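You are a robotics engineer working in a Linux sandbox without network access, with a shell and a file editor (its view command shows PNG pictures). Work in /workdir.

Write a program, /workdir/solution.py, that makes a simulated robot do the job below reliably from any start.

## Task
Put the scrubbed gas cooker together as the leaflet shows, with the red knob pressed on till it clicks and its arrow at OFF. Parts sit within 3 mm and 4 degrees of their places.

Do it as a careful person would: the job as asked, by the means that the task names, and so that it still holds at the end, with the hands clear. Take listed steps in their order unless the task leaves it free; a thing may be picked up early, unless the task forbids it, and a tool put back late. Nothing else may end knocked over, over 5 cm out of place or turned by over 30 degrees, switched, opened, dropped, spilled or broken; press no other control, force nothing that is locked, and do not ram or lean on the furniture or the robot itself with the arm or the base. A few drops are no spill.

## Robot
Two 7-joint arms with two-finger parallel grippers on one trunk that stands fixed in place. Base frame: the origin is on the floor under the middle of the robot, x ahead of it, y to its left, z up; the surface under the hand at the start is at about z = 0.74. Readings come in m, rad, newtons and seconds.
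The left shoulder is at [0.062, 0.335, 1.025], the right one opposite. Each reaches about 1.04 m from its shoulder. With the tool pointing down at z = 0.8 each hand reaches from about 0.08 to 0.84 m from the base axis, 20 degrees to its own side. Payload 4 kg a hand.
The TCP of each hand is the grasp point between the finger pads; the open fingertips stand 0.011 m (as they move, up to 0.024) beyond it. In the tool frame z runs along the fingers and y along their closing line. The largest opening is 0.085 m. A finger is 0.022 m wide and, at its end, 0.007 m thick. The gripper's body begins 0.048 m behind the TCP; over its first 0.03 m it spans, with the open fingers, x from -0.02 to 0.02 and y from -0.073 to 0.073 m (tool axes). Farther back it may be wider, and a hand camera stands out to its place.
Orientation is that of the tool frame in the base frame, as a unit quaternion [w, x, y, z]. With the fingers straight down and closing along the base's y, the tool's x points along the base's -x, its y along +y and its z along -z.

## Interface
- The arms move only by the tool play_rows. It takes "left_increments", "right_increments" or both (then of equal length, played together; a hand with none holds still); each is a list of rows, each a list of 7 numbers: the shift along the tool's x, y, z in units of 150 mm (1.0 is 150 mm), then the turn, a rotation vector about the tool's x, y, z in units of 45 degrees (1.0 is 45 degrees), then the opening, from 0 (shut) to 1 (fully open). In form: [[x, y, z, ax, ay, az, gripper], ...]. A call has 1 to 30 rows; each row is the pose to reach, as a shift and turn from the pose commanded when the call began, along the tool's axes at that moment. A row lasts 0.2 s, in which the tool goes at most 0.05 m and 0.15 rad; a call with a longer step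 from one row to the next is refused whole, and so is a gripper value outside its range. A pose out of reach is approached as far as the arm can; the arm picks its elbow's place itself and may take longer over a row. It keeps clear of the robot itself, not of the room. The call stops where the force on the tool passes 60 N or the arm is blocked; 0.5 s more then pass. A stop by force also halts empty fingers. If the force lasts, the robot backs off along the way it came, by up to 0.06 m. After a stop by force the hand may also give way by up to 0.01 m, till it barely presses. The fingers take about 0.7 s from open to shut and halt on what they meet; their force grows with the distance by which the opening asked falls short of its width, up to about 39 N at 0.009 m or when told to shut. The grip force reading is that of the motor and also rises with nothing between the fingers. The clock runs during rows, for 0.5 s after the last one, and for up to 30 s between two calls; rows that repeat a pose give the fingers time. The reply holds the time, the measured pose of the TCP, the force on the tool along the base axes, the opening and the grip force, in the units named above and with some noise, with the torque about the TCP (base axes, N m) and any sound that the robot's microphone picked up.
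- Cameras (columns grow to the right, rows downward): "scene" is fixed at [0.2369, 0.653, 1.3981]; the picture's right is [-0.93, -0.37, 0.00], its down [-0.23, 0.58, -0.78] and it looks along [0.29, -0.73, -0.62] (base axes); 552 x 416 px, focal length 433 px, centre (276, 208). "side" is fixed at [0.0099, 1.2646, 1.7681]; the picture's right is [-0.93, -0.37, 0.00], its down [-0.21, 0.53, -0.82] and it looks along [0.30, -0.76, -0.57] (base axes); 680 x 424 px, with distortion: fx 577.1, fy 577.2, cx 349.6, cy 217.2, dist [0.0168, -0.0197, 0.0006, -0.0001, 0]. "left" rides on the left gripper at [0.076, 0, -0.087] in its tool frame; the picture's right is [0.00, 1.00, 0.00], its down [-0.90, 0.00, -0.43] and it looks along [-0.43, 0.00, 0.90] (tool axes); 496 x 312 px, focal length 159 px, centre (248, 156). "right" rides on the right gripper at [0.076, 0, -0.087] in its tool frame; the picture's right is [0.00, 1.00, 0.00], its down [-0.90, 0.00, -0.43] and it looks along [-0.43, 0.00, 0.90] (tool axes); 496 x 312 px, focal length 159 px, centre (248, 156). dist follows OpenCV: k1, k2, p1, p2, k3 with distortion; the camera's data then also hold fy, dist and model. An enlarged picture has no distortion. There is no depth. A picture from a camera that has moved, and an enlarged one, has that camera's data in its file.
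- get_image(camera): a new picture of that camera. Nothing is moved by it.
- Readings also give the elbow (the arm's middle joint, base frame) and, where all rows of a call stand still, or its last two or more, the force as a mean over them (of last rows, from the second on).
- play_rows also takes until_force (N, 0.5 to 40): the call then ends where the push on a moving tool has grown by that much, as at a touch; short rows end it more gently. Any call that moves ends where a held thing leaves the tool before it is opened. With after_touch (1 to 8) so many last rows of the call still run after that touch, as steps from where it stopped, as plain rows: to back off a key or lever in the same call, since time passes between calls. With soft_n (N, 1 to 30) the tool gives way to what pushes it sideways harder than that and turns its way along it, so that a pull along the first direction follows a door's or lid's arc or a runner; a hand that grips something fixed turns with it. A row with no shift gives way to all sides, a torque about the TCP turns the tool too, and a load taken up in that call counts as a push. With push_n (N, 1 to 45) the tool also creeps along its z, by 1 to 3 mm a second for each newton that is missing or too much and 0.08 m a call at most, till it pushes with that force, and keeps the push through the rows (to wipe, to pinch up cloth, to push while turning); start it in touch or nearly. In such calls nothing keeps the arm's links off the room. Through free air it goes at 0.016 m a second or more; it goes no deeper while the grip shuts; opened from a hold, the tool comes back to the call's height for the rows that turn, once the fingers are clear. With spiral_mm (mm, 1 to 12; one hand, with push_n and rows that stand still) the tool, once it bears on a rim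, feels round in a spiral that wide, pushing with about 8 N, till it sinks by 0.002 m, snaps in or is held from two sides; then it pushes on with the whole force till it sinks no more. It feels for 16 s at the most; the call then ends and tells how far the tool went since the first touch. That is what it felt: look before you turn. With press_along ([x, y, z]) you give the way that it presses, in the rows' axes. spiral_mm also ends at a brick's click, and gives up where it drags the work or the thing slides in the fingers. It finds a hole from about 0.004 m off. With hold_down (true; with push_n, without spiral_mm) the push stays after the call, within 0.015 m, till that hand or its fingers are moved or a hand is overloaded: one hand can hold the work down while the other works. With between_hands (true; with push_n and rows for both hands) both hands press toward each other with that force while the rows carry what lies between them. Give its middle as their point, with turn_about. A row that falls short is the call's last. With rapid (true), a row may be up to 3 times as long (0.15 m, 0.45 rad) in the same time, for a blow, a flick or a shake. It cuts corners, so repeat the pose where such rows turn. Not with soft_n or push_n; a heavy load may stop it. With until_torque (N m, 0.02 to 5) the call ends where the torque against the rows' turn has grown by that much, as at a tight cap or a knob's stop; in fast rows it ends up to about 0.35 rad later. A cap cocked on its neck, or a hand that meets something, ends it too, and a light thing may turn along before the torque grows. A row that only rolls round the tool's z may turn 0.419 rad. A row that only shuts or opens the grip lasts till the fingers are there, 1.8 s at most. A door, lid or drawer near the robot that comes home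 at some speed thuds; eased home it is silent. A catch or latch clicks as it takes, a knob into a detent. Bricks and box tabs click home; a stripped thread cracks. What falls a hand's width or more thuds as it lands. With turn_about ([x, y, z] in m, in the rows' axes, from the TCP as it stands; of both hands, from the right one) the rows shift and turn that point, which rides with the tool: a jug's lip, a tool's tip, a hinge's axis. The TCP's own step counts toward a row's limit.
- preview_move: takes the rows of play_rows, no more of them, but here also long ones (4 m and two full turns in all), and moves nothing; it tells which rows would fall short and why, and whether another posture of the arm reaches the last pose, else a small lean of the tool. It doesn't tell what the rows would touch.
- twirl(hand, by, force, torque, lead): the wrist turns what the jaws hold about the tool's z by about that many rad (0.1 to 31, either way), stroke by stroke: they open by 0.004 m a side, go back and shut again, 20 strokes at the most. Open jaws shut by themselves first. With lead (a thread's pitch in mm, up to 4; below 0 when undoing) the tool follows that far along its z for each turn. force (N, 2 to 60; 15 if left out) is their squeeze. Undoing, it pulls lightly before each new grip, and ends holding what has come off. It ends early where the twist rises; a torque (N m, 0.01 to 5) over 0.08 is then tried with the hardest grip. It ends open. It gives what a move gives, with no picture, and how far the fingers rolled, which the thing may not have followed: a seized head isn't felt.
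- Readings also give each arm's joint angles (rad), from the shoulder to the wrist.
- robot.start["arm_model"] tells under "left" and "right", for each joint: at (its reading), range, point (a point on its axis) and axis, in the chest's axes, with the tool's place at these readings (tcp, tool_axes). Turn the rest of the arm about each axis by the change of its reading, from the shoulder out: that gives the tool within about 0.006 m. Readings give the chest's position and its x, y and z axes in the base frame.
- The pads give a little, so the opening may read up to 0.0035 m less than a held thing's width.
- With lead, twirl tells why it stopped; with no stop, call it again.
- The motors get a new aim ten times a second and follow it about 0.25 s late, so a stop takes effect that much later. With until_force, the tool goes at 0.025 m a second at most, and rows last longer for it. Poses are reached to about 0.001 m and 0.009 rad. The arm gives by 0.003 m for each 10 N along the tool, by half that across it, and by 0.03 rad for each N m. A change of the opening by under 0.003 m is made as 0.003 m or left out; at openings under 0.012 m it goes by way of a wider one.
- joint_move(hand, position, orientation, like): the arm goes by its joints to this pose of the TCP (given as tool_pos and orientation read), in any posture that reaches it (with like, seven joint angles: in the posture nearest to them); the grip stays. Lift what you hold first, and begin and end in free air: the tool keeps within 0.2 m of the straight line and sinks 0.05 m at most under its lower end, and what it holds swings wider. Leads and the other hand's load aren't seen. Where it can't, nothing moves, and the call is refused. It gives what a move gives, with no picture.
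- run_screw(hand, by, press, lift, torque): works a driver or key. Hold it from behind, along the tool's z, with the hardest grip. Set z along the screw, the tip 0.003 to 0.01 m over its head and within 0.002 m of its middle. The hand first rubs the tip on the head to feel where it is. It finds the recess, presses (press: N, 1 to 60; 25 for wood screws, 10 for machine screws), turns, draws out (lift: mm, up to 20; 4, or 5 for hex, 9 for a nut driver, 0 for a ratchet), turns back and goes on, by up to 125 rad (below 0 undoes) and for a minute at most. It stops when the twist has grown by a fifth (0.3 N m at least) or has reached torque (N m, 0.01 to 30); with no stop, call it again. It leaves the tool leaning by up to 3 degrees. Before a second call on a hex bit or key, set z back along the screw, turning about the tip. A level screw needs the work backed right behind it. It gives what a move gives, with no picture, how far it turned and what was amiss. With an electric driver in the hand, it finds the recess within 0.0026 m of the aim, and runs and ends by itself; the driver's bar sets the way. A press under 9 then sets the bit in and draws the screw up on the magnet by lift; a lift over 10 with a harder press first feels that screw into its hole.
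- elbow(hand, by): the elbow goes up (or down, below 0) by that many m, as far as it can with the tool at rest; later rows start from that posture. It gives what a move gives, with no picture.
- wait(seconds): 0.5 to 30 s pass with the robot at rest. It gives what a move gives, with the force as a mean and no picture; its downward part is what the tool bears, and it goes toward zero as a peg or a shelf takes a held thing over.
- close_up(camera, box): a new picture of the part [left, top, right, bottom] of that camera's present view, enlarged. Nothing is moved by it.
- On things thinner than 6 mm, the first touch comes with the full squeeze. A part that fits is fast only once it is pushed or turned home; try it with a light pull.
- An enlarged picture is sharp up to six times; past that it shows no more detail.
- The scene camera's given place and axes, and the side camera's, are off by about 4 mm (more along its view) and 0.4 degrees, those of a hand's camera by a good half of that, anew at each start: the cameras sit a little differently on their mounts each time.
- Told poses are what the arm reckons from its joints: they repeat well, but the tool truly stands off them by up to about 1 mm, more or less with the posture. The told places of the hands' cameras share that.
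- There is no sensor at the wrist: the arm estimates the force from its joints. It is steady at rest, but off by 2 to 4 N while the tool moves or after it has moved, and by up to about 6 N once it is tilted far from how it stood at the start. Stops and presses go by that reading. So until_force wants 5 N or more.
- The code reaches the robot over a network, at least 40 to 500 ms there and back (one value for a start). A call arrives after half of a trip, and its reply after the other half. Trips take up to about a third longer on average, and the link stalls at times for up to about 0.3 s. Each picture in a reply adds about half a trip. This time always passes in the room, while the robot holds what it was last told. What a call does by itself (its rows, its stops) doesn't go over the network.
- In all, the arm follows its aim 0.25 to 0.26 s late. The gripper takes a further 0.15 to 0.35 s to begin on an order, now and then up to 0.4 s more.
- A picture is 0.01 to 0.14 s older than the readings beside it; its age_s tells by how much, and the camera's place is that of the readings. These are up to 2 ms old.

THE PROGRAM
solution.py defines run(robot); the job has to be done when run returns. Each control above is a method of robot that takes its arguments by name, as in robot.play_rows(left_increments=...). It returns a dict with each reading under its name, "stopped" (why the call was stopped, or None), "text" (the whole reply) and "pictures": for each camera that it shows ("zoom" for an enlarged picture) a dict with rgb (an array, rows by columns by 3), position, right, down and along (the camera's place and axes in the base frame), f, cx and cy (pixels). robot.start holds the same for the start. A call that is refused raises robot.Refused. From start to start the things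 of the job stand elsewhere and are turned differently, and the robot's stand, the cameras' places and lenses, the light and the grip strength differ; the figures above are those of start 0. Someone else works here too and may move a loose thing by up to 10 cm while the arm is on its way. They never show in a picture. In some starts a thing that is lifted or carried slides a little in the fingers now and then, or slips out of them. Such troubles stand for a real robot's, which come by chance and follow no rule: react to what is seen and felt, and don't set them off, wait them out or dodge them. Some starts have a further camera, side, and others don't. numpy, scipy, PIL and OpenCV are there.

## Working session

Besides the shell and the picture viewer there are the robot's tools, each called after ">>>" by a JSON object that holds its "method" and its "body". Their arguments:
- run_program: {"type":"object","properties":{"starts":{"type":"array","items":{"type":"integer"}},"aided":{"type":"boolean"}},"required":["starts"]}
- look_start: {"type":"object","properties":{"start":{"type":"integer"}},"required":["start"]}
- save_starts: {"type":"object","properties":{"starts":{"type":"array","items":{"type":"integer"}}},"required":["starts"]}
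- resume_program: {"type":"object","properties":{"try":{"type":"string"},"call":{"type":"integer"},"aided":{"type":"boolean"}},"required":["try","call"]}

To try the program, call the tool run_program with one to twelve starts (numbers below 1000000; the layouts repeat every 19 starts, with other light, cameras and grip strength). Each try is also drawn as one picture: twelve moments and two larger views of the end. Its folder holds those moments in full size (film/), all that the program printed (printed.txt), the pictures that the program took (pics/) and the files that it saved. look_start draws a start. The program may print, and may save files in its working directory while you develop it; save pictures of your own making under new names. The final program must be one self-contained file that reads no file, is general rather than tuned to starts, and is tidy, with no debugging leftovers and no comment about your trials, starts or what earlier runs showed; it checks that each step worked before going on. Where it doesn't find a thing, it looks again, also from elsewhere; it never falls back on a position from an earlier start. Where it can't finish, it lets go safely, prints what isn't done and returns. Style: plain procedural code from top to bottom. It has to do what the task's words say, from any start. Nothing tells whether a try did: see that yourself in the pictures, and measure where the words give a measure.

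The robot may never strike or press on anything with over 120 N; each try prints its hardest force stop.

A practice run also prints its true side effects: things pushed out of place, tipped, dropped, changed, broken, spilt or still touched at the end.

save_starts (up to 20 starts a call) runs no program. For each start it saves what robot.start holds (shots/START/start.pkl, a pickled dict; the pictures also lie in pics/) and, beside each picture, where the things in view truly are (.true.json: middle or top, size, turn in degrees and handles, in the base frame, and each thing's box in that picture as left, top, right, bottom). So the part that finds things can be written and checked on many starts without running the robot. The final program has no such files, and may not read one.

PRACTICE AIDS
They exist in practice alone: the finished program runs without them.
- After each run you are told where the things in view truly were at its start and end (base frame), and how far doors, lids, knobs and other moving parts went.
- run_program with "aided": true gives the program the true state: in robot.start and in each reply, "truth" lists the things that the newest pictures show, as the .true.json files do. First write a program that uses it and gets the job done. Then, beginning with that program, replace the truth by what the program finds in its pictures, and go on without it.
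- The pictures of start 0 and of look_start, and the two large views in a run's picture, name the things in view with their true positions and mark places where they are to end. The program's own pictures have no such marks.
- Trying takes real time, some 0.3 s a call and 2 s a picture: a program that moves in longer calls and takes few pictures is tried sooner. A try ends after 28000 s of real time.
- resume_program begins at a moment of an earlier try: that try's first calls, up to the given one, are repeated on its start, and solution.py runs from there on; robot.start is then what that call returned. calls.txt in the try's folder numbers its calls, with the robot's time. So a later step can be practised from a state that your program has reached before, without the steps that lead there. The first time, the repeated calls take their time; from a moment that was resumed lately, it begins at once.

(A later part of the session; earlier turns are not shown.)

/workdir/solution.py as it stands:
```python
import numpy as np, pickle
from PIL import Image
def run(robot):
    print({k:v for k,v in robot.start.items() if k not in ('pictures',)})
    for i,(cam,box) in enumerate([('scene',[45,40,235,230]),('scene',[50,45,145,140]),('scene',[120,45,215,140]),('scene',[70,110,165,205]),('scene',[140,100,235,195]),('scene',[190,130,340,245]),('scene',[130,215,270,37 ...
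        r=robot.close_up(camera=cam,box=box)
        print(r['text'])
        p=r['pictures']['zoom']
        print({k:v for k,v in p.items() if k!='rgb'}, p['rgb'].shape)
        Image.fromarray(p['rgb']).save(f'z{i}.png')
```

View /workdir/dev/m.png

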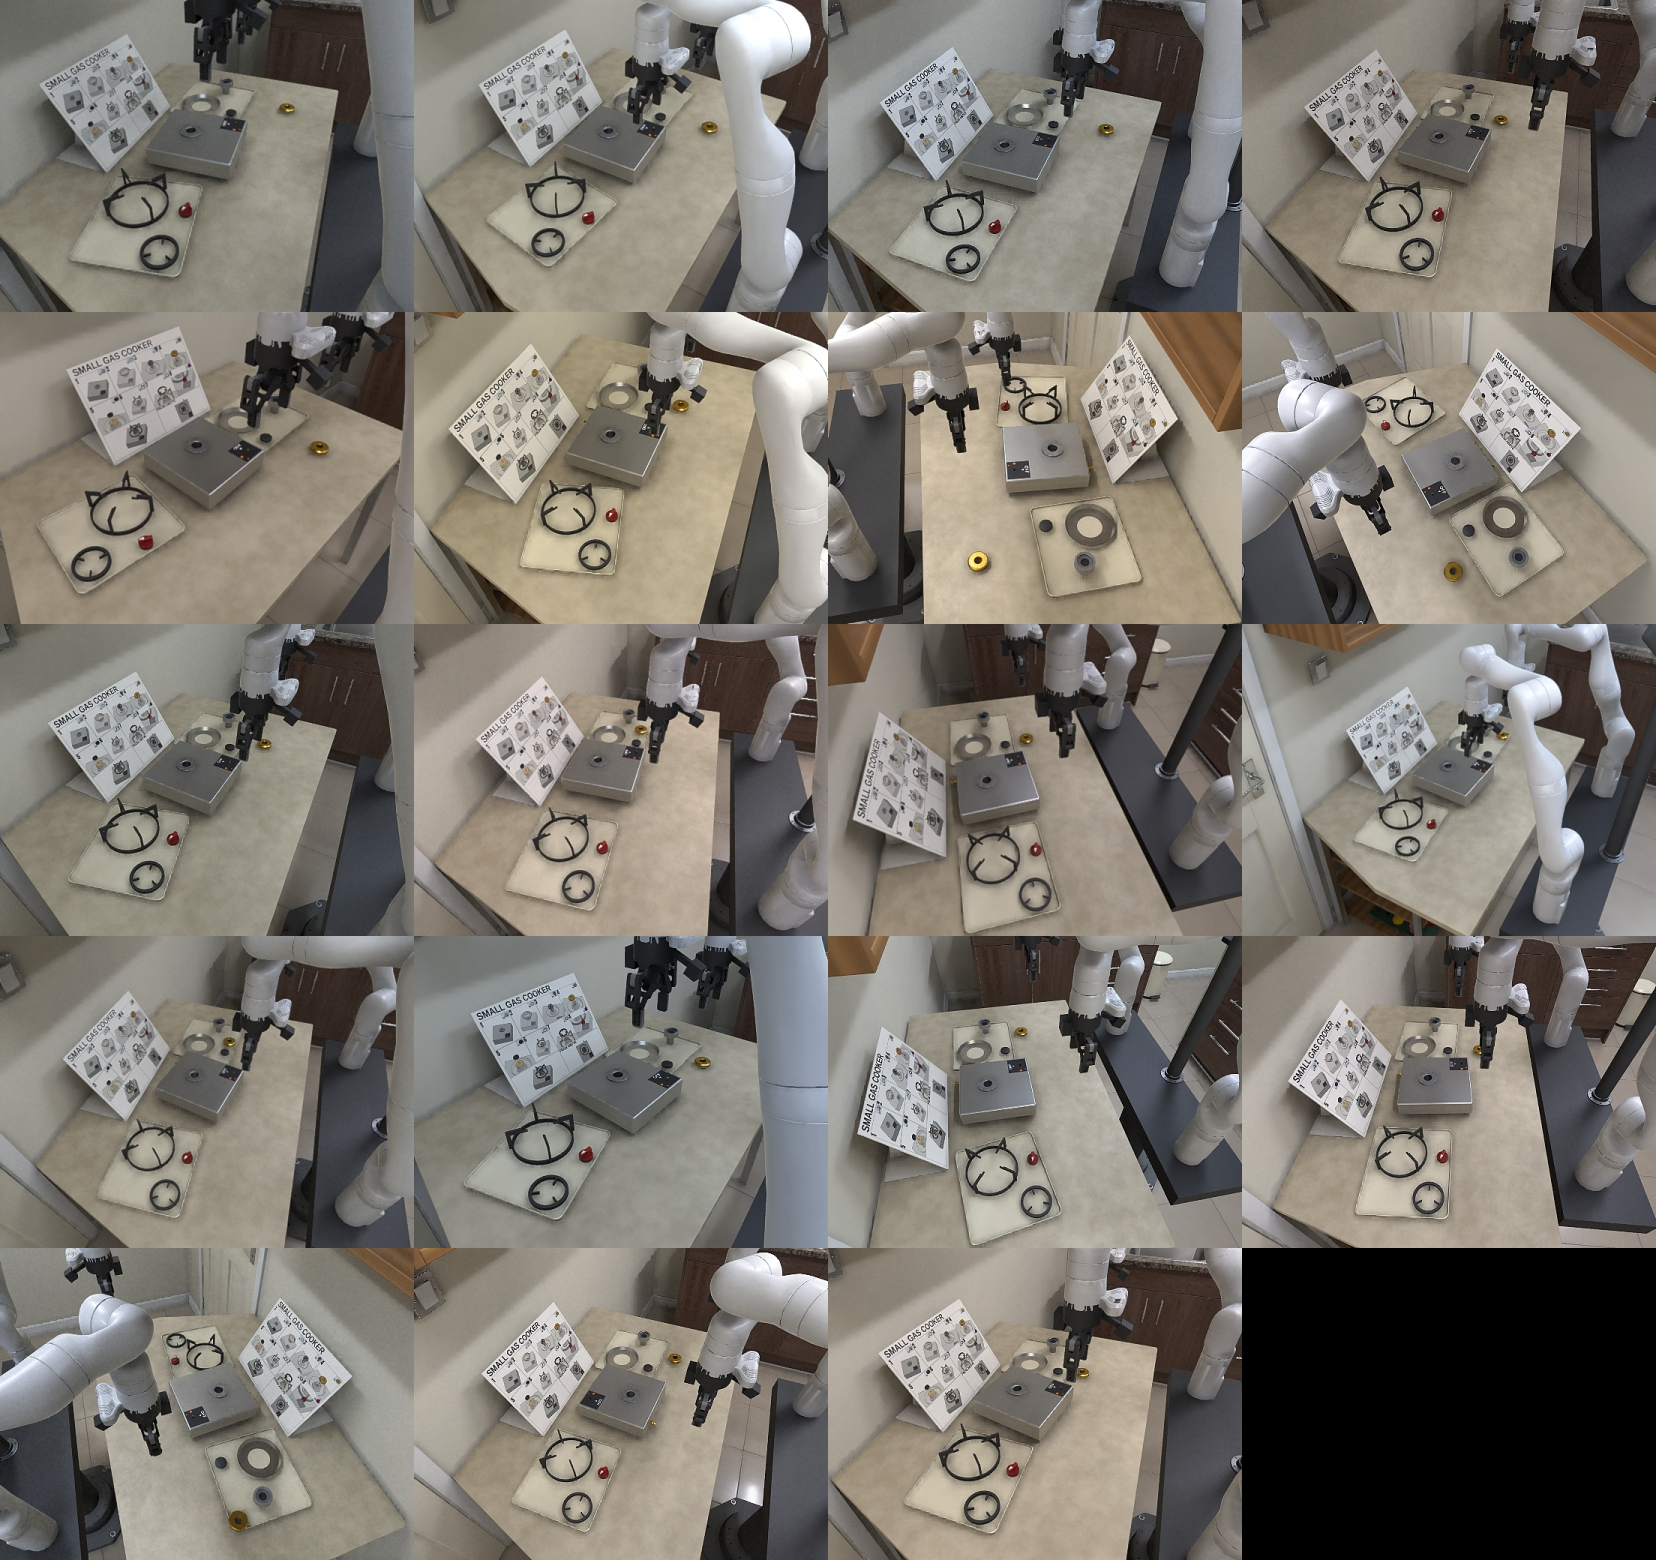

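```bash
cd /workdir; cat > dev/base0.py <<'EOF'
import numpy as np, pickle, cv2
from PIL import Image
from scipy.spatial.transform import Rotation as Rot
S={}
def pose(h):
    r=S['last']; q=r[h+'_orientation']
    return np.array(r[h+'_tool_pos']), Rot.from_quat([q[1],q[2],q[3],q[0]]).as_matrix()
def down(yaw=0,pitch=0):
    return Rot.from_euler('z',yaw,degrees=True).as_matrix()@Rot.from_euler('y',-pitch,degrees=True).as_matrix()@np.diag([-1.,1,-1])
def move(h,p,R=None,g=None,step=0.04,**kw):
    robot=S['robot']
    if g is None: g=S['g'][h]
    S['g'][h]=g
    while True:
        p0,R0=pose(h)
        if R is None: R=R0
        d=R0.T@(np.array(p)-p0); w=Rot.from_matrix(R0.T@R).as_rotvec()
        n=int(max(1,np.ceil(np.linalg.norm(d)/step),np.ceil(np.linalg.norm(w)/0.13)))
        rows=[list(d*k/n/0.15)+list(w*k/n/(np.pi/4))+[g] for k in range(1,min(n,30)+1)]
        r=robot.play_rows(**{h+'_increments':rows},**kw); S['last']=r
        if n<=30 or r['stopped']: return r
def shot(cam,name,box=None):
    robot=S['robot']
    r=robot.get_image(camera=cam) if box is None else robot.close_up(camera=cam,box=box)
    p=r['pictures'][cam if box is None else 'zoom']
    Image.fromarray(p['rgb']).save(name+'.png'); pickle.dump(p,open(name+'.pkl','wb'))
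    return r
def init(robot):
    S['robot']=robot; S['last']=robot.start; S['g']={'left':1,'right':1}
    return {t['name']:t for t in robot.start.get('truth',[])}
def proj(p,X):
    d=np.array(X)-p['position']; z=d@p['along']
    return np.array([p['cx']+p['f']*(d@p['right'])/z,p['cy']+p['f']*(d@p['down'])/z])
def zoom_at(h,X,name,mag=4):
    p0,R0=pose(h)
    cam=dict(position=p0+R0@[0.076,0,-0.087],right=R0@[0,1,0],down=R0@[-0.902,0,-0.431],along=R0@[-0.431,0,0.902],f=159,cx=248,cy=156)
    u,v=proj(cam,X); a,b=248/mag,156/mag
    u=np.clip(u,a,496-a); v=np.clip(v,b,312-b)
    return shot(h,name,[int(u-a),int(v-b),int(u+a),int(v+b)])
EOF
cat dev/base0.py > solution.py; cat >> solution.py <<'EOF'
def run(robot):
    T=init(robot)
    r=move('left',[0.45,0.3,1.1],down()); print(r['text'], list(r), list(r.get('pictures',{})))
    r=move('right',[0.66,-0.08,1.0],down(0,25)); print(r['text'])
    r=shot('right','leaf'); print(r['text'],list(r))
    for i,(u,v) in enumerate([(u,v) for v in (60,120,180) for u in (130,200,270,340)]):
        shot('right',f'leaf{i}',[u-50,v-32,u+50,v+32])
EOF
```

```text
(no output)
```

>>> {"method": "run_program", "body": {"starts": [0], "aided": true}}

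```text
start 0: the program ran to its end; ended at 12 s after 15 calls; force stops 0; side effects: none; picture: runs/003_start0/film.png
truly, at the start (base frame, m): small cooker body middle [0.58, -0.112, 0.782], turned -86.0 degrees; drip dish middle [0.67, -0.375, 0.751], turned -90.0 degrees; mixing tube middle [0.615, -0.51, 0.772], turned -90.0 degrees; brass flame ring middle [0.354, -0.47, 0.749], turned -149.0 degrees; burner cap middle [0.541, -0.355, 0.752], turned -90.0 degrees; black pot stand middle [0.629, 0.165, 0.778], turned -78.0 degrees; tea pan ring middle [0.505, 0.279, 0.749], turned -78.0 degrees; red flame knob middle [0.5, 0.147, 0.757], turned -8.0 degrees; right cooker tray middle [0.635, -0.425, 0.745], turned -90.0 degrees; left cooker tray middle [0.592, 0.207, 0.745], turned -78.0 degrees
truly, at the end (base frame, m): small cooker body middle [0.58, -0.112, 0.782], turned -86.0 degrees; drip dish middle [0.67, -0.375, 0.751], turned -90.0 degrees; mixing tube middle [0.615, -0.51, 0.772], turned -90.0 degrees; brass flame ring middle [0.354, -0.47, 0.749], turned -149.0 degrees; burner cap middle [0.541, -0.355, 0.752], turned -90.0 degrees; black pot stand middle [0.629, 0.165, 0.778], turned -78.0 degrees; tea pan ring middle [0.505, 0.279, 0.749], turned -78.0 degrees; red flame knob middle [0.5, 0.147, 0.757], turned -8.0 degrees; small gas cooker leaflet middle [0.879, -0.118, 0.873], turned -90.0 degrees; left cooker tray middle [0.592, 0.207, 0.745], turned -78.0 degrees; right cooker tray middle [0.635, -0.425, 0.745], turned -90.0 degrees; light switch rocker middle [0.983, 0.1, 1.243], turned to 7.0 degrees (shut -7.0, open 7.0)
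truly, parts that move: light switch rocker turns from -7 (shut) to 7 (open) degrees: 7 at the start, 7 to 7 on the way, 7 at the end
time: 2.0
left_tool_pos: [0.4499, 0.3, 1.1006]
left_orientation: [0.001, 0.0, 1.0, -0.002]
left_wrist_force: [-1.2, -0.7, -0.6]
left_ft_torque: [0.08, -0.17, -0.15]
left_width: 0.0851
left_finger_force: 0.1
left_joint angles: [-0.07, 0.192, -0.176, 1.471, 0.03, 1.478, 3.035]
left_elbow: [0.139, 0.341, 1.438]
right_tool_pos: [0.5102, -0.3612, 1.0401]
right_orientation: [0.001, 0.001, 1.0, -0.001]
right_wrist_force: [-0.8, 0.7, 0.1]
right_ft_torque: [-0.11, -0.16, 0.01]
right_width: 0.0851
right_finger_force: 0.0
right_joint angles: [0.625, 0.501, 1.121, 1.475, -0.452, 1.445, -2.641]
right_elbow: [0.2332, -0.2161, 1.391]
left joints allow a turn about the tool's z of: [0.0, -6.283]
chest position: [-0.0, 0.0001, 1.0249]
chest axes: [[1.0, 0.0001, 0.0], [-0.0001, 1.0, 0.0], [0.0, 0.0, 1.0]] ['stopped', 'text', 'time', 'left_tool_pos', 'left_orientation', 'left_wrist_force', 'left_ft_torque', 'left_width', 'left_finger_force', 'left_joint angles', 'left_elbow', 'right_tool_pos', 'right_orientation', 'right_wrist_force', 'right_ft_torque', 'right_width', 'right_finger_force', 'right_joint angles', 'right_elbow', "left joints allow a turn about the tool's z of", 'chest position', 'chest axes', 'truth', 'pictures'] []
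time: 5.4
left_tool_pos: [0.4504, 0.2995, 1.1003]
left_orientation: [0.001, 0.0, 1.0, -0.001]
left_wrist_force: [-0.9, -0.9, -0.2]
left_ft_torque: [0.03, -0.13, -0.27]
left_width: 0.0851
left_finger_force: 0.0
left_joint angles: [-0.066, 0.194, -0.176, 1.471, 0.033, 1.478, 3.032]
left_elbow: [0.139, 0.341, 1.438]
right_tool_pos: [0.6602, -0.0814, 1.0002]
right_orientation: [0.216, 0.001, 0.976, 0.003]
right_wrist_force: [-0.4, 0.3, 1.6]
right_ft_torque: [-0.06, 0.04, 0.14]
right_width: 0.0851
right_finger_force: 0.1
right_joint angles: [1.068, 0.806, 1.204, 1.328, -0.785, 1.051, -3.056]
right_elbow: [0.2169, -0.0649, 1.3119]
right joints allow a turn about the tool's z of: [0.175, -6.283]
chest position: [-0.0, 0.0001, 1.0249]
chest axes: [[1.0, 0.0, 0.0], [0.0, 1.0, 0.0], [0.0, 0.0, 1.0]]
taken ['stopped', 'text', 'taken', 'truth', 'pictures']
```

```bash
cd /workdir; cat > dev/mont.py <<'EOF'
import sys, cv2, numpy as np
# usage: mont.py out cols scale [flip] files...
out,cols,sc=sys.argv[1],int(sys.argv[2]),float(sys.argv[3]); fs=sys.argv[4:]
flip=False
if fs[0]=='flip': flip=True; fs=fs[1:]
ims=[cv2.imread(f) for f in fs]
h,w=ims[0].shape[:2]; h,w=int(h*sc),int(w*sc)
o=[]
for f,i in zip(fs,ims):
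    i=cv2.resize(i,(w,h),interpolation=cv2.INTER_CUBIC if sc>1 else cv2.INTER_AREA)
    if flip: i=np.ascontiguousarray(i[::-1,::-1])
    cv2.putText(i,f.split('/')[-1][:-4],(3,12),0,0.4,(0,255,255),1); o.append(i)
while len(o)%cols: o.append(o[0]*0)
cv2.imwrite(out,np.vstack([np.hstack(o[k:k+cols]) for k in range(0,len(o),cols)]))
EOF
cd runs/003_start0; python3 ../../dev/mont.py ../../dev/m.png 4 1 flip leaf11.png leaf10.png leaf9.png leaf8.png leaf7.png leaf6.png leaf5.png leaf4.png leaf3.png leaf2.png leaf1.png leaf.png
```

```text
(no output)
```

View /workdir/dev/m.png

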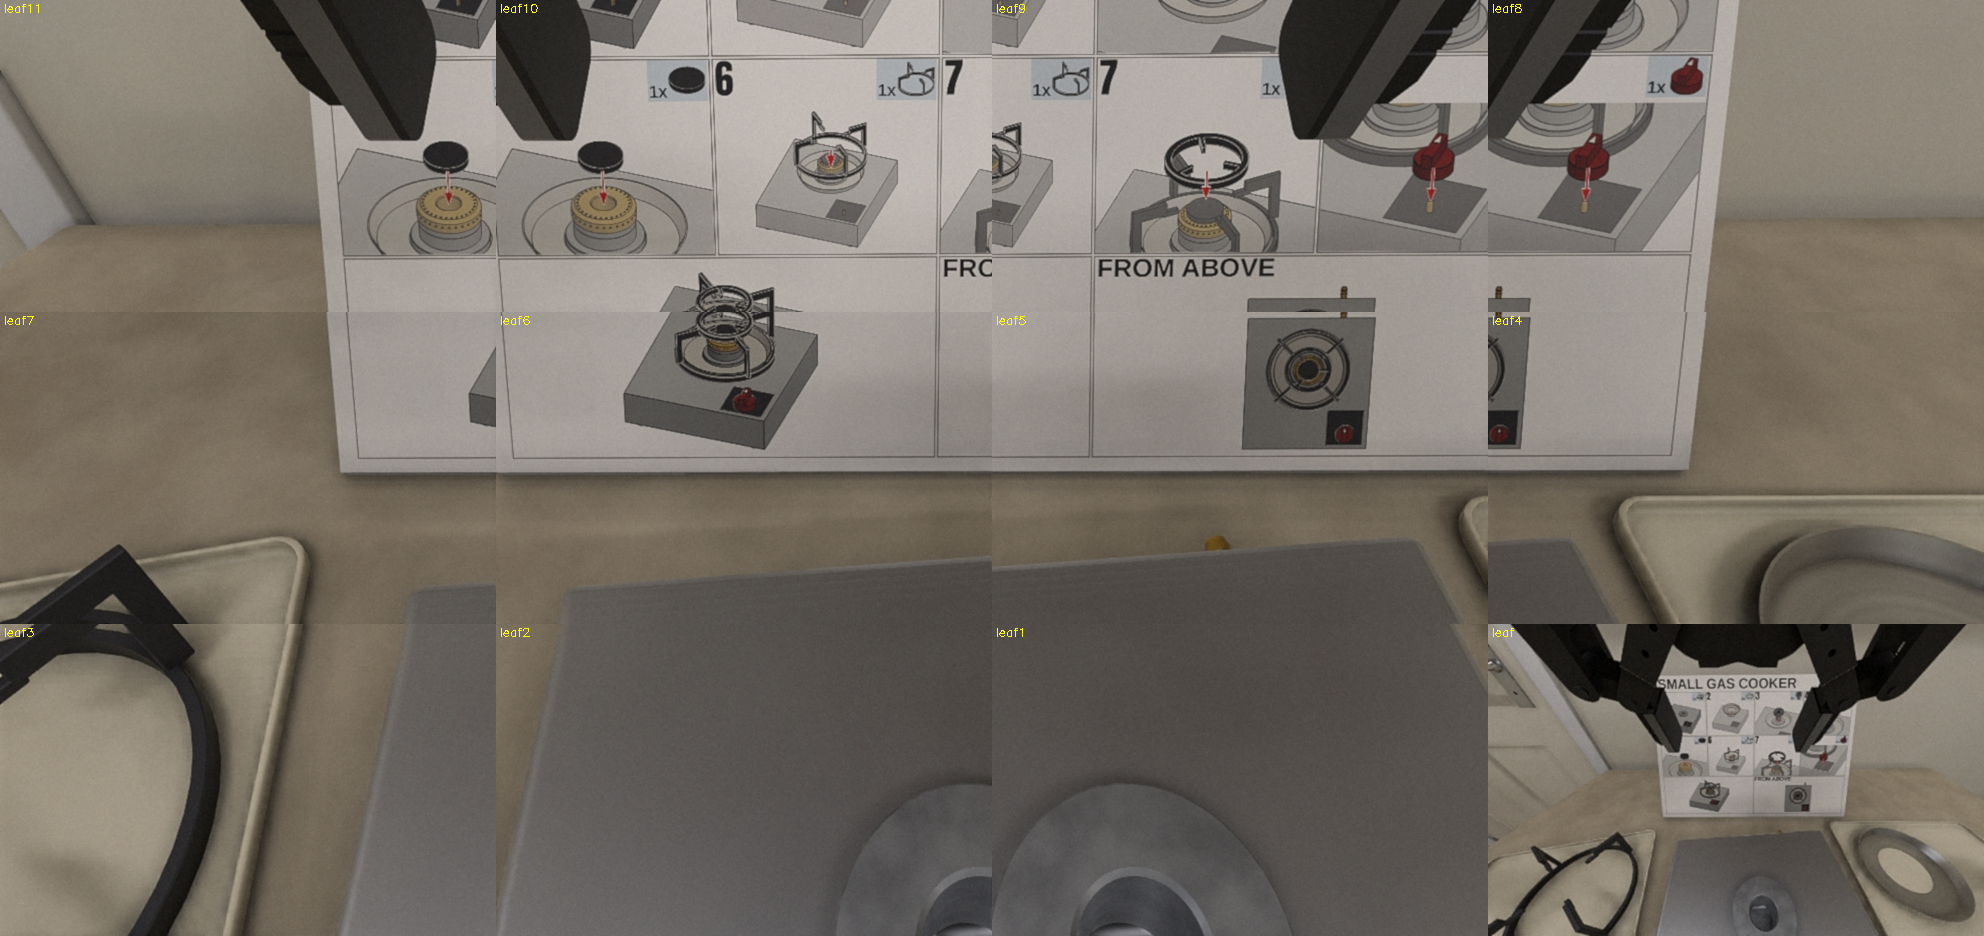

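```bash
cd /workdir; cat dev/base0.py > solution.py; cat >> solution.py <<'EOF'
def run(robot):
    T=init(robot)
    r=move('left',[0.45,0.3,1.1],down())
    r=move('right',[0.66,-0.12,1.02],down(0,45)); print(r['text'])
    print([t for t in shot('right','leaf')['truth'] if 'leaf' in t['name']])
    r=move('right',[0.72,-0.12,1.04],down(0,45));
    shot('right','leafb')
    for i,y in enumerate([0.0,-0.08,-0.16,-0.24]):
        zoom_at('right',[0.885,y,0.92],f'top{i}',5)
    r=move('right',[0.76,-0.2,0.92],down(0,25));
    shot('right','leafc')
    zoom_at('right',[0.825,-0.2,0.79],'above',5)
    zoom_at('right',[0.825,-0.2,0.79],'above2',3)
    r=move('right',[0.76,-0.04,0.92],down(0,25));
    zoom_at('right',[0.825,-0.04,0.79],'final',4)
    move('right',[0.6,-0.2,1.0],down())
    for n,k in [('drip dish','dish'),('mixing tube','tube'),('burner cap','cap'),('brass flame ring','brass')]:
        c=np.array(T[n]['centre'])
        move('right',c+[0.03,0,0.1],down()); shot('right',k+'_a'); zoom_at('right',c,k+'_az',2.5 if k=='dish' else 5)
        move('right',c+[-0.04,0,0.08],down(0,40)); shot('right',k+'_b'); zoom_at('right',c,k+'_bz',2.5 if k=='dish' else 5)
        move('right',c+[0,0,0.2],down())
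    move('right',[0.55,-0.18,0.9],down()); shot('right','body_a'); zoom_at('right',[0.49,-0.2,0.81],'sp_az',5); zoom_at('right',[0.6,-0.11,0.81],'boss_az',4)
    move('right',[0.47,-0.2,0.88],down(0,35)); shot('right','body_b'); zoom_at('right',[0.49,-0.2,0.81],'sp_bz',5); zoom_at('right',[0.6,-0.11,0.81],'boss_bz',5)
    move('right',[0.47,-0.4,1.05],down())
    for n,k in [('black pot stand','stand'),('tea pan ring','tea'),('red flame knob','knob')]:
        c=np.array(T[n]['centre'])
        m={'stand':2,'tea':3,'knob':6}[k]
        move('left',c+[0.04,0,0.12],down(20)); shot('left',k+'_a'); zoom_at('left',c,k+'_az',m)
        move('left',c+[-0.06,-0.02,0.1],down(20,35)); shot('left',k+'_b'); zoom_at('left',c,k+'_bz',m)
        r=move('left',c+[0,0,0.2],down(20)); print(r['text'])
EOF
```

```text
(no output)
```

>>> {"method": "run_program", "body": {"starts": [0], "aided": true}}

```text
start 0: the program ran to its end; ended at 104 s after 74 calls; force stops 0; side effects: none; picture: runs/004_start0/film.png
truly, at the start (base frame, m): small cooker body middle [0.58, -0.112, 0.782], turned -86.0 degrees; drip dish middle [0.67, -0.375, 0.751], turned -90.0 degrees; mixing tube middle [0.615, -0.51, 0.772], turned -90.0 degrees; brass flame ring middle [0.354, -0.47, 0.749], turned -149.0 degrees; burner cap middle [0.541, -0.355, 0.752], turned -90.0 degrees; black pot stand middle [0.629, 0.165, 0.778], turned -78.0 degrees; tea pan ring middle [0.505, 0.279, 0.749], turned -78.0 degrees; red flame knob middle [0.5, 0.147, 0.757], turned -8.0 degrees; right cooker tray middle [0.635, -0.425, 0.745], turned -90.0 degrees; left cooker tray middle [0.592, 0.207, 0.745], turned -78.0 degrees
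truly, at the end (base frame, m): small cooker body middle [0.58, -0.112, 0.782], turned -86.0 degrees; drip dish middle [0.67, -0.375, 0.751], turned -90.0 degrees; mixing tube middle [0.615, -0.51, 0.772], turned -90.0 degrees; brass flame ring middle [0.354, -0.47, 0.749], turned -149.0 degrees; burner cap middle [0.541, -0.355, 0.752], turned -90.0 degrees; black pot stand middle [0.629, 0.165, 0.778], turned -78.0 degrees; tea pan ring middle [0.505, 0.279, 0.749], turned -78.0 degrees; red flame knob middle [0.5, 0.147, 0.757], turned -8.0 degrees; left cooker tray middle [0.592, 0.207, 0.745], turned -78.0 degrees; right cooker tray middle [0.635, -0.425, 0.745], turned -90.0 degrees
truly, parts that move: light switch rocker turns from -7 (shut) to 7 (open) degrees: 7 at the start, 7 to 7 on the way, 7 at the end
[0.879, -0.118, 0.873], 'size': [0.42, 0.193, 0.265], 'yaw': -90.0, 'tilt': 0, 'foot_top_z': [0.74, 1.005]}]
time: 83.6
left_tool_pos: [0.6286, 0.1652, 0.9779]
left_orientation: [0.003, -0.174, 0.985, -0.003]
left_wrist_force: [-0.7, -0.8, -0.1]
left_ft_torque: [-0.11, -0.07, -0.05]
left_width: 0.0851
left_finger_force: 0.0
left_joint angles: [0.195, 0.737, -0.185, 1.005, 0.124, 1.4, 2.438]
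left_elbow: [0.3371, 0.2801, 1.3369]
right_tool_pos: [0.4716, -0.3997, 1.0497]
right_orientation: [0.001, -0.002, 1.0, 0.0]
right_wrist_force: [-0.2, 0.3, 0.1]
right_ft_torque: [0.0, 0.03, -0.22]
right_width: 0.0851
right_finger_force: 0.1
right_joint angles: [0.686, 0.485, 1.335, 1.562, -0.475, 1.468, -2.466]
right_elbow: [0.2231, -0.21, 1.394]
left joints allow a turn about the tool's z of: [0.698, -6.109]
chest position: [-0.0, 0.0001, 1.0249]
chest axes: [[1.0, 0.0, 0.0], [0.0, 1.0, 0.0], [0.0, 0.0, 1.0]]
time: 93.8
left_tool_pos: [0.5047, 0.2795, 0.9502]
left_orientation: [0.001, -0.175, 0.984, -0.001]
left_wrist_force: [-0.3, -1.2, 0.0]
left_ft_torque: [0.11, -0.04, -0.09]
left_width: 0.0851
left_finger_force: 0.0
left_joint angles: [-0.068, 0.435, -0.255, 1.644, 0.119, 1.077, 2.571]
left_elbow: [0.2348, 0.3481, 1.407]
right_tool_pos: [0.4716, -0.3996, 1.0496]
right_orientation: [0.001, -0.002, 1.0, 0.0]
right_wrist_force: [0.1, -0.1, 0.2]
right_ft_torque: [0.0, 0.01, -0.2]
right_width: 0.0851
right_finger_force: 0.0
right_joint angles: [0.686, 0.485, 1.335, 1.562, -0.475, 1.468, -2.466]
right_elbow: [0.2231, -0.21, 1.394]
left joints allow a turn about the tool's z of: [1.396, -6.283]
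chest position: [-0.0, 0.0001, 1.0249]
chest axes: [[1.0, 0.0, 0.0], [0.0, 1.0, 0.0], [0.0, 0.0, 1.0]]
time: 103.4
left_tool_pos: [0.4996, 0.1459, 0.9558]
left_orientation: [0.002, -0.171, 0.985, 0.0]
left_wrist_force: [0.3, -1.8, 0.4]
left_ft_torque: [0.27, 0.05, 0.02]
left_width: 0.0851
left_finger_force: 0.0
left_joint angles: [0.286, 0.482, -0.164, 1.534, 0.086, 1.131, 2.33]
left_elbow: [0.248, 0.2799, 1.398]
right_tool_pos: [0.4716, -0.3997, 1.0495]
right_orientation: [0.0, -0.002, 1.0, 0.0]
right_wrist_force: [-0.5, 0.6, 0.1]
right_ft_torque: [0.13, -0.01, -0.21]
right_width: 0.0851
right_finger_force: 0.0
right_joint angles: [0.686, 0.487, 1.335, 1.562, -0.475, 1.468, -2.466]
right_elbow: [0.2231, -0.21, 1.394]
left joints allow a turn about the tool's z of: [1.571, -6.283]
chest position: [-0.0, 0.0001, 1.0249]
chest axes: [[1.0, 0.0, 0.0], [0.0, 1.0, 0.0], [0.0, 0.0, 1.0]]
```

```bash
cd /workdir/runs/004_start0; python3 ../../dev/mont.py ../../dev/m.png 3 1.2 flip top0.png top1.png top2.png top3.png above.png final.png; python3 ../../dev/mont.py ../../dev/m2.png 4 1 flip dish_az.png tube_az.png cap_az.png brass_az.png dish_bz.png tube_bz.png cap_bz.png brass_bz.png stand_az.png tea_az.png knob_az.png sp_az.png stand_bz.png tea_bz.png knob_bz.png sp_bz.png
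```

```text
(no output)
```

View /workdir/dev/m.png

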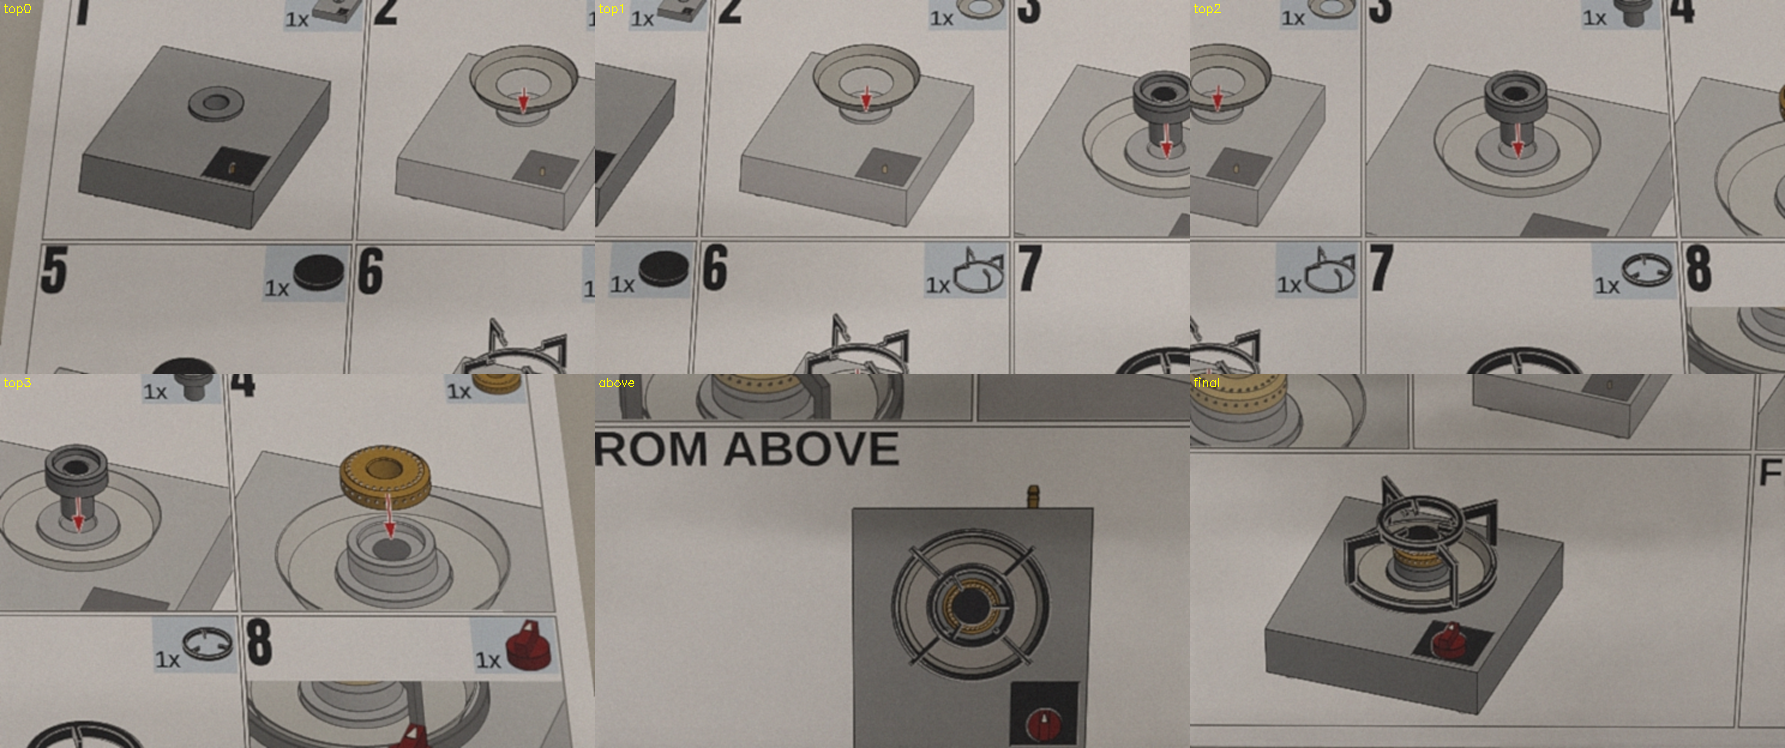

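View /workdir/dev/m2.png

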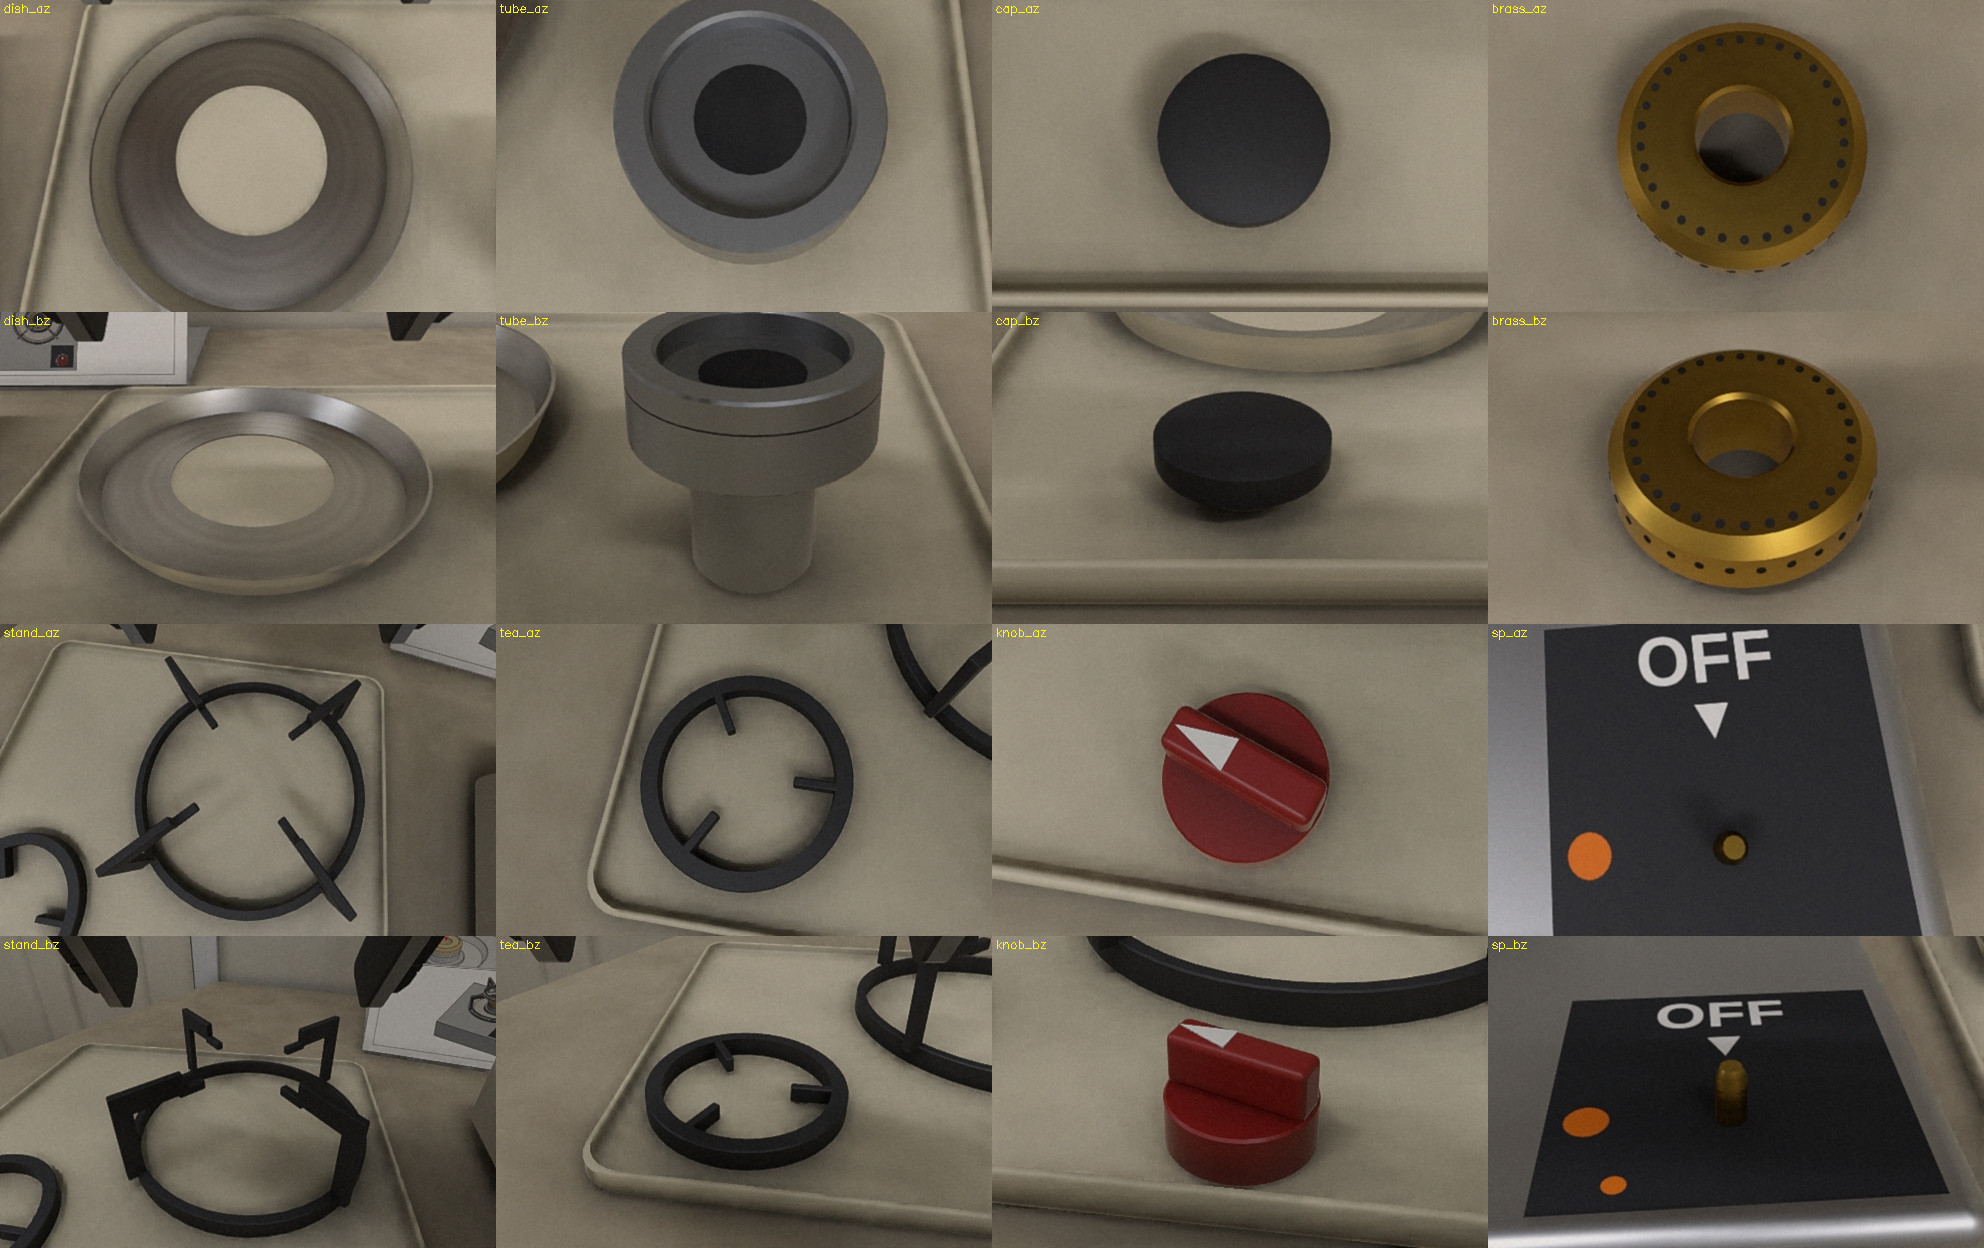

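```bash
cd /workdir; cat >> dev/base0.py <<'EOF'
def aim(head,pitch):
    return Rot.from_euler('z',head,degrees=True).as_matrix()@Rot.from_euler('y',-pitch,degrees=True).as_matrix()@np.diag([1.,-1,-1])
def view(h,X,head,pitch,dist,name,mag,up=12):
    R=aim(head,pitch); a=np.radians(25.5-up)
    ray=R@[-np.sin(a),0,np.cos(a)]
    r=move(h,np.array(X)-dist*ray-R@[0.076,0,-0.087],R)
    r=S['robot'].wait(seconds=0.5); S['last']=r
    if np.linalg.norm(pose(h)[0]-(np.array(X)-dist*ray-R@[0.076,0,-0.087]))>0.004: print(name,'short')
    r=zoom_at(h,X,name,mag)
    p=pickle.load(open(name+'.pkl','rb')); p['tool']=pose(h); p['hand']=h; pickle.dump(p,open(name+'.pkl','wb'))
EOF
cat dev/base0.py > solution.py; cat >> solution.py <<'EOF'
def run(robot):
    T=init(robot)
    move('left',[0.45,0.3,1.05],aim(90,0)); r=move('left',[0.45,0.35,1.05],aim(0,25)); print(r['text'])
    move('right',[0.45,-0.3,1.05],aim(90,0)); r=move('right',[0.45,-0.35,1.05],aim(0,25)); print(r['text'])
    shot('left','wideL'); shot('right','wideR')
    V=[(0,25),(70,0),(-70,0),(0,-15),(40,50)]
    for n,k,m,d in [('drip dish','dish',2.2,0.24),('mixing tube','tube',5,0.19),('burner cap','cap',6,0.18),('brass flame ring','brass',5,0.18)]:
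        c=np.array(T[n]['centre'])
        for i,(hd,pt) in enumerate(V): view('right',c,hd,pt,d,f'{k}{i}',m)
        move('right',c+[-0.05,0,0.2],aim(0,25))
    for c,k,m,d in [([0.595,-0.11,0.81],'boss',4,0.2),([0.495,-0.195,0.81],'panel',4,0.2),([0.57,-0.112,0.806],'body',1.4,0.3)]:
        for i,(hd,pt) in enumerate(V): view('right',c,hd,pt,d,f'{k}{i}',m)
    move('right',[0.45,-0.4,1.05],aim(0,25))
    for n,k,m,d in [('black pot stand','stand',2,0.26),('tea pan ring','tea',3.2,0.19),('red flame knob','knob',6,0.2)]:
        c=np.array(T[n]['centre'])
        for i,(hd,pt) in enumerate(V): view('left',c,-hd,pt,d,f'{k}{i}',m)
        move('left',c+[-0.05,0,0.2],aim(0,25))
    for c,k,m,d in [([0.595,-0.11,0.81],'bossL',4,0.2),([0.495,-0.195,0.81],'panelL',4,0.2)]:
        for i,(hd,pt) in enumerate([(-30,25),(-90,5),(20,10)]): view('left',c,hd,pt,d,f'{k}{i}',m)
    for g in (1,0.6,0.3,0.1,0):
        r=move('left',[0.4,0.35,0.95],aim(0,25),g); r=robot.wait(seconds=1); print(g,r['left_width'],r['left_finger_force']); shot('left',f'grip{int(g*10)}')
EOF
```

```text
(no output)
```

>>> {"method": "run_program", "body": {"starts": [0], "aided": true}}

```text
start 0: the program ran to its end; ended at 309 s after 197 calls; force stops 0; side effects: none; picture: runs/005_start0/film.png
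truly, at the start (base frame, m): small cooker body middle [0.58, -0.112, 0.782], turned -86.0 degrees; drip dish middle [0.67, -0.375, 0.751], turned -90.0 degrees; mixing tube middle [0.615, -0.51, 0.772], turned -90.0 degrees; brass flame ring middle [0.354, -0.47, 0.749], turned -149.0 degrees; burner cap middle [0.541, -0.355, 0.752], turned -90.0 degrees; black pot stand middle [0.629, 0.165, 0.778], turned -78.0 degrees; tea pan ring middle [0.505, 0.279, 0.749], turned -78.0 degrees; red flame knob middle [0.5, 0.147, 0.757], turned -8.0 degrees; right cooker tray middle [0.635, -0.425, 0.745], turned -90.0 degrees; left cooker tray middle [0.592, 0.207, 0.745], turned -78.0 degrees
truly, at the end (base frame, m): small cooker body middle [0.58, -0.112, 0.782], turned -86.0 degrees; drip dish middle [0.67, -0.375, 0.751], turned -90.0 degrees; mixing tube middle [0.615, -0.51, 0.772], turned -90.0 degrees; brass flame ring middle [0.354, -0.47, 0.749], turned -149.0 degrees; burner cap middle [0.541, -0.355, 0.752], turned -90.0 degrees; black pot stand middle [0.629, 0.165, 0.778], turned -78.0 degrees; tea pan ring middle [0.505, 0.279, 0.749], turned -78.0 degrees; red flame knob middle [0.5, 0.147, 0.757], turned -8.0 degrees; left cooker tray middle [0.592, 0.207, 0.745], turned -78.0 degrees; right cooker tray middle [0.635, -0.425, 0.745], turned -90.0 degrees
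time: 4.3
left_tool_pos: [0.4495, 0.2487, 1.0656]
left_orientation: [0.002, 0.575, 0.818, 0.0]
left_wrist_force: [0.1, -1.4, -0.8]
left_ft_torque: [0.15, 0.01, -0.3]
left_width: 0.0851
left_finger_force: 0.0
left_joint angles: [-0.489, 1.089, -2.096, 1.531, 1.047, 2.049, 3.061]
left_elbow: [0.3799, 0.5171, 1.225]
left hand out of reach, approached as far as the arm can: row 1 (row 1: joint 6, 7 at its end (1 is at the shoulder); short by 0.006 m and 0.122 rad)
right_tool_pos: [0.5101, -0.3612, 1.0401]
right_orientation: [0.001, 0.001, 1.0, -0.001]
right_wrist_force: [-0.7, 0.0, 0.2]
right_ft_torque: [0.09, -0.18, -0.09]
right_width: 0.0851
right_finger_force: 0.1
right_joint angles: [0.625, 0.501, 1.121, 1.475, -0.452, 1.445, -2.641]
right_elbow: [0.2332, -0.2161, 1.391]
left joints allow a turn about the tool's z of: [0.0, -6.283]
chest position: [-0.0, 0.0001, 1.0249]
chest axes: [[1.0, 0.0, 0.0], [0.0, 1.0, 0.0], [0.0, 0.0, 1.0]]
time: 7.9
left_tool_pos: [0.4495, 0.2487, 1.0657]
left_orientation: [0.002, 0.574, 0.819, 0.0]
left_wrist_force: [0.4, -1.2, -0.6]
left_ft_torque: [0.1, 0.04, -0.3]
left_width: 0.0851
left_finger_force: 0.0
left_joint angles: [-0.489, 1.089, -2.096, 1.531, 1.047, 2.049, 3.061]
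left_elbow: [0.3799, 0.5171, 1.225]
right_tool_pos: [0.4711, -0.3235, 1.046]
right_orientation: [0.0, 0.482, 0.876, 0.001]
right_wrist_force: [0.2, -0.3, 0.2]
right_ft_torque: [0.09, -0.15, -0.07]
right_width: 0.0851
right_finger_force: 0.1
right_joint angles: [0.784, 1.087, 2.129, 1.588, -1.011, 2.049, -3.06]
right_elbow: [0.3361, -0.0759, 1.216]
right hand out of reach, approached as far as the arm can: row 1 (row 1: joint 6, 7 at its end (1 is at the shoulder); short by 0.001 m and 0.122 rad)
right joints allow a turn about the tool's z of: [0.0, -6.283]
chest position: [-0.0, 0.0001, 1.0249]
chest axes: [[1.0, 0.0, 0.0], [0.0, 1.0, 0.0], [0.0, 0.0, 1.0]]
dish0 short
dish1 short
brass0 short
panel4 short
stand0 short
stand1 short
stand2 short
stand3 short
stand4 short
tea0 short
tea1 short
tea2 short
tea3 short
tea4 short
knob0 short
knob1 short
knob2 short
knob3 short
knob4 short
bossL0 short
1 0.0851 0.1
0.6 0.0511 0.1
0.3 0.0252 0.0
0.1 0.0088 0.1
0 0.0 31.0
```

```bash
cd /workdir; sed -i 's/aim(90,0)/aim(-90,0)/g' solution.py
```

```text
(no output)
```

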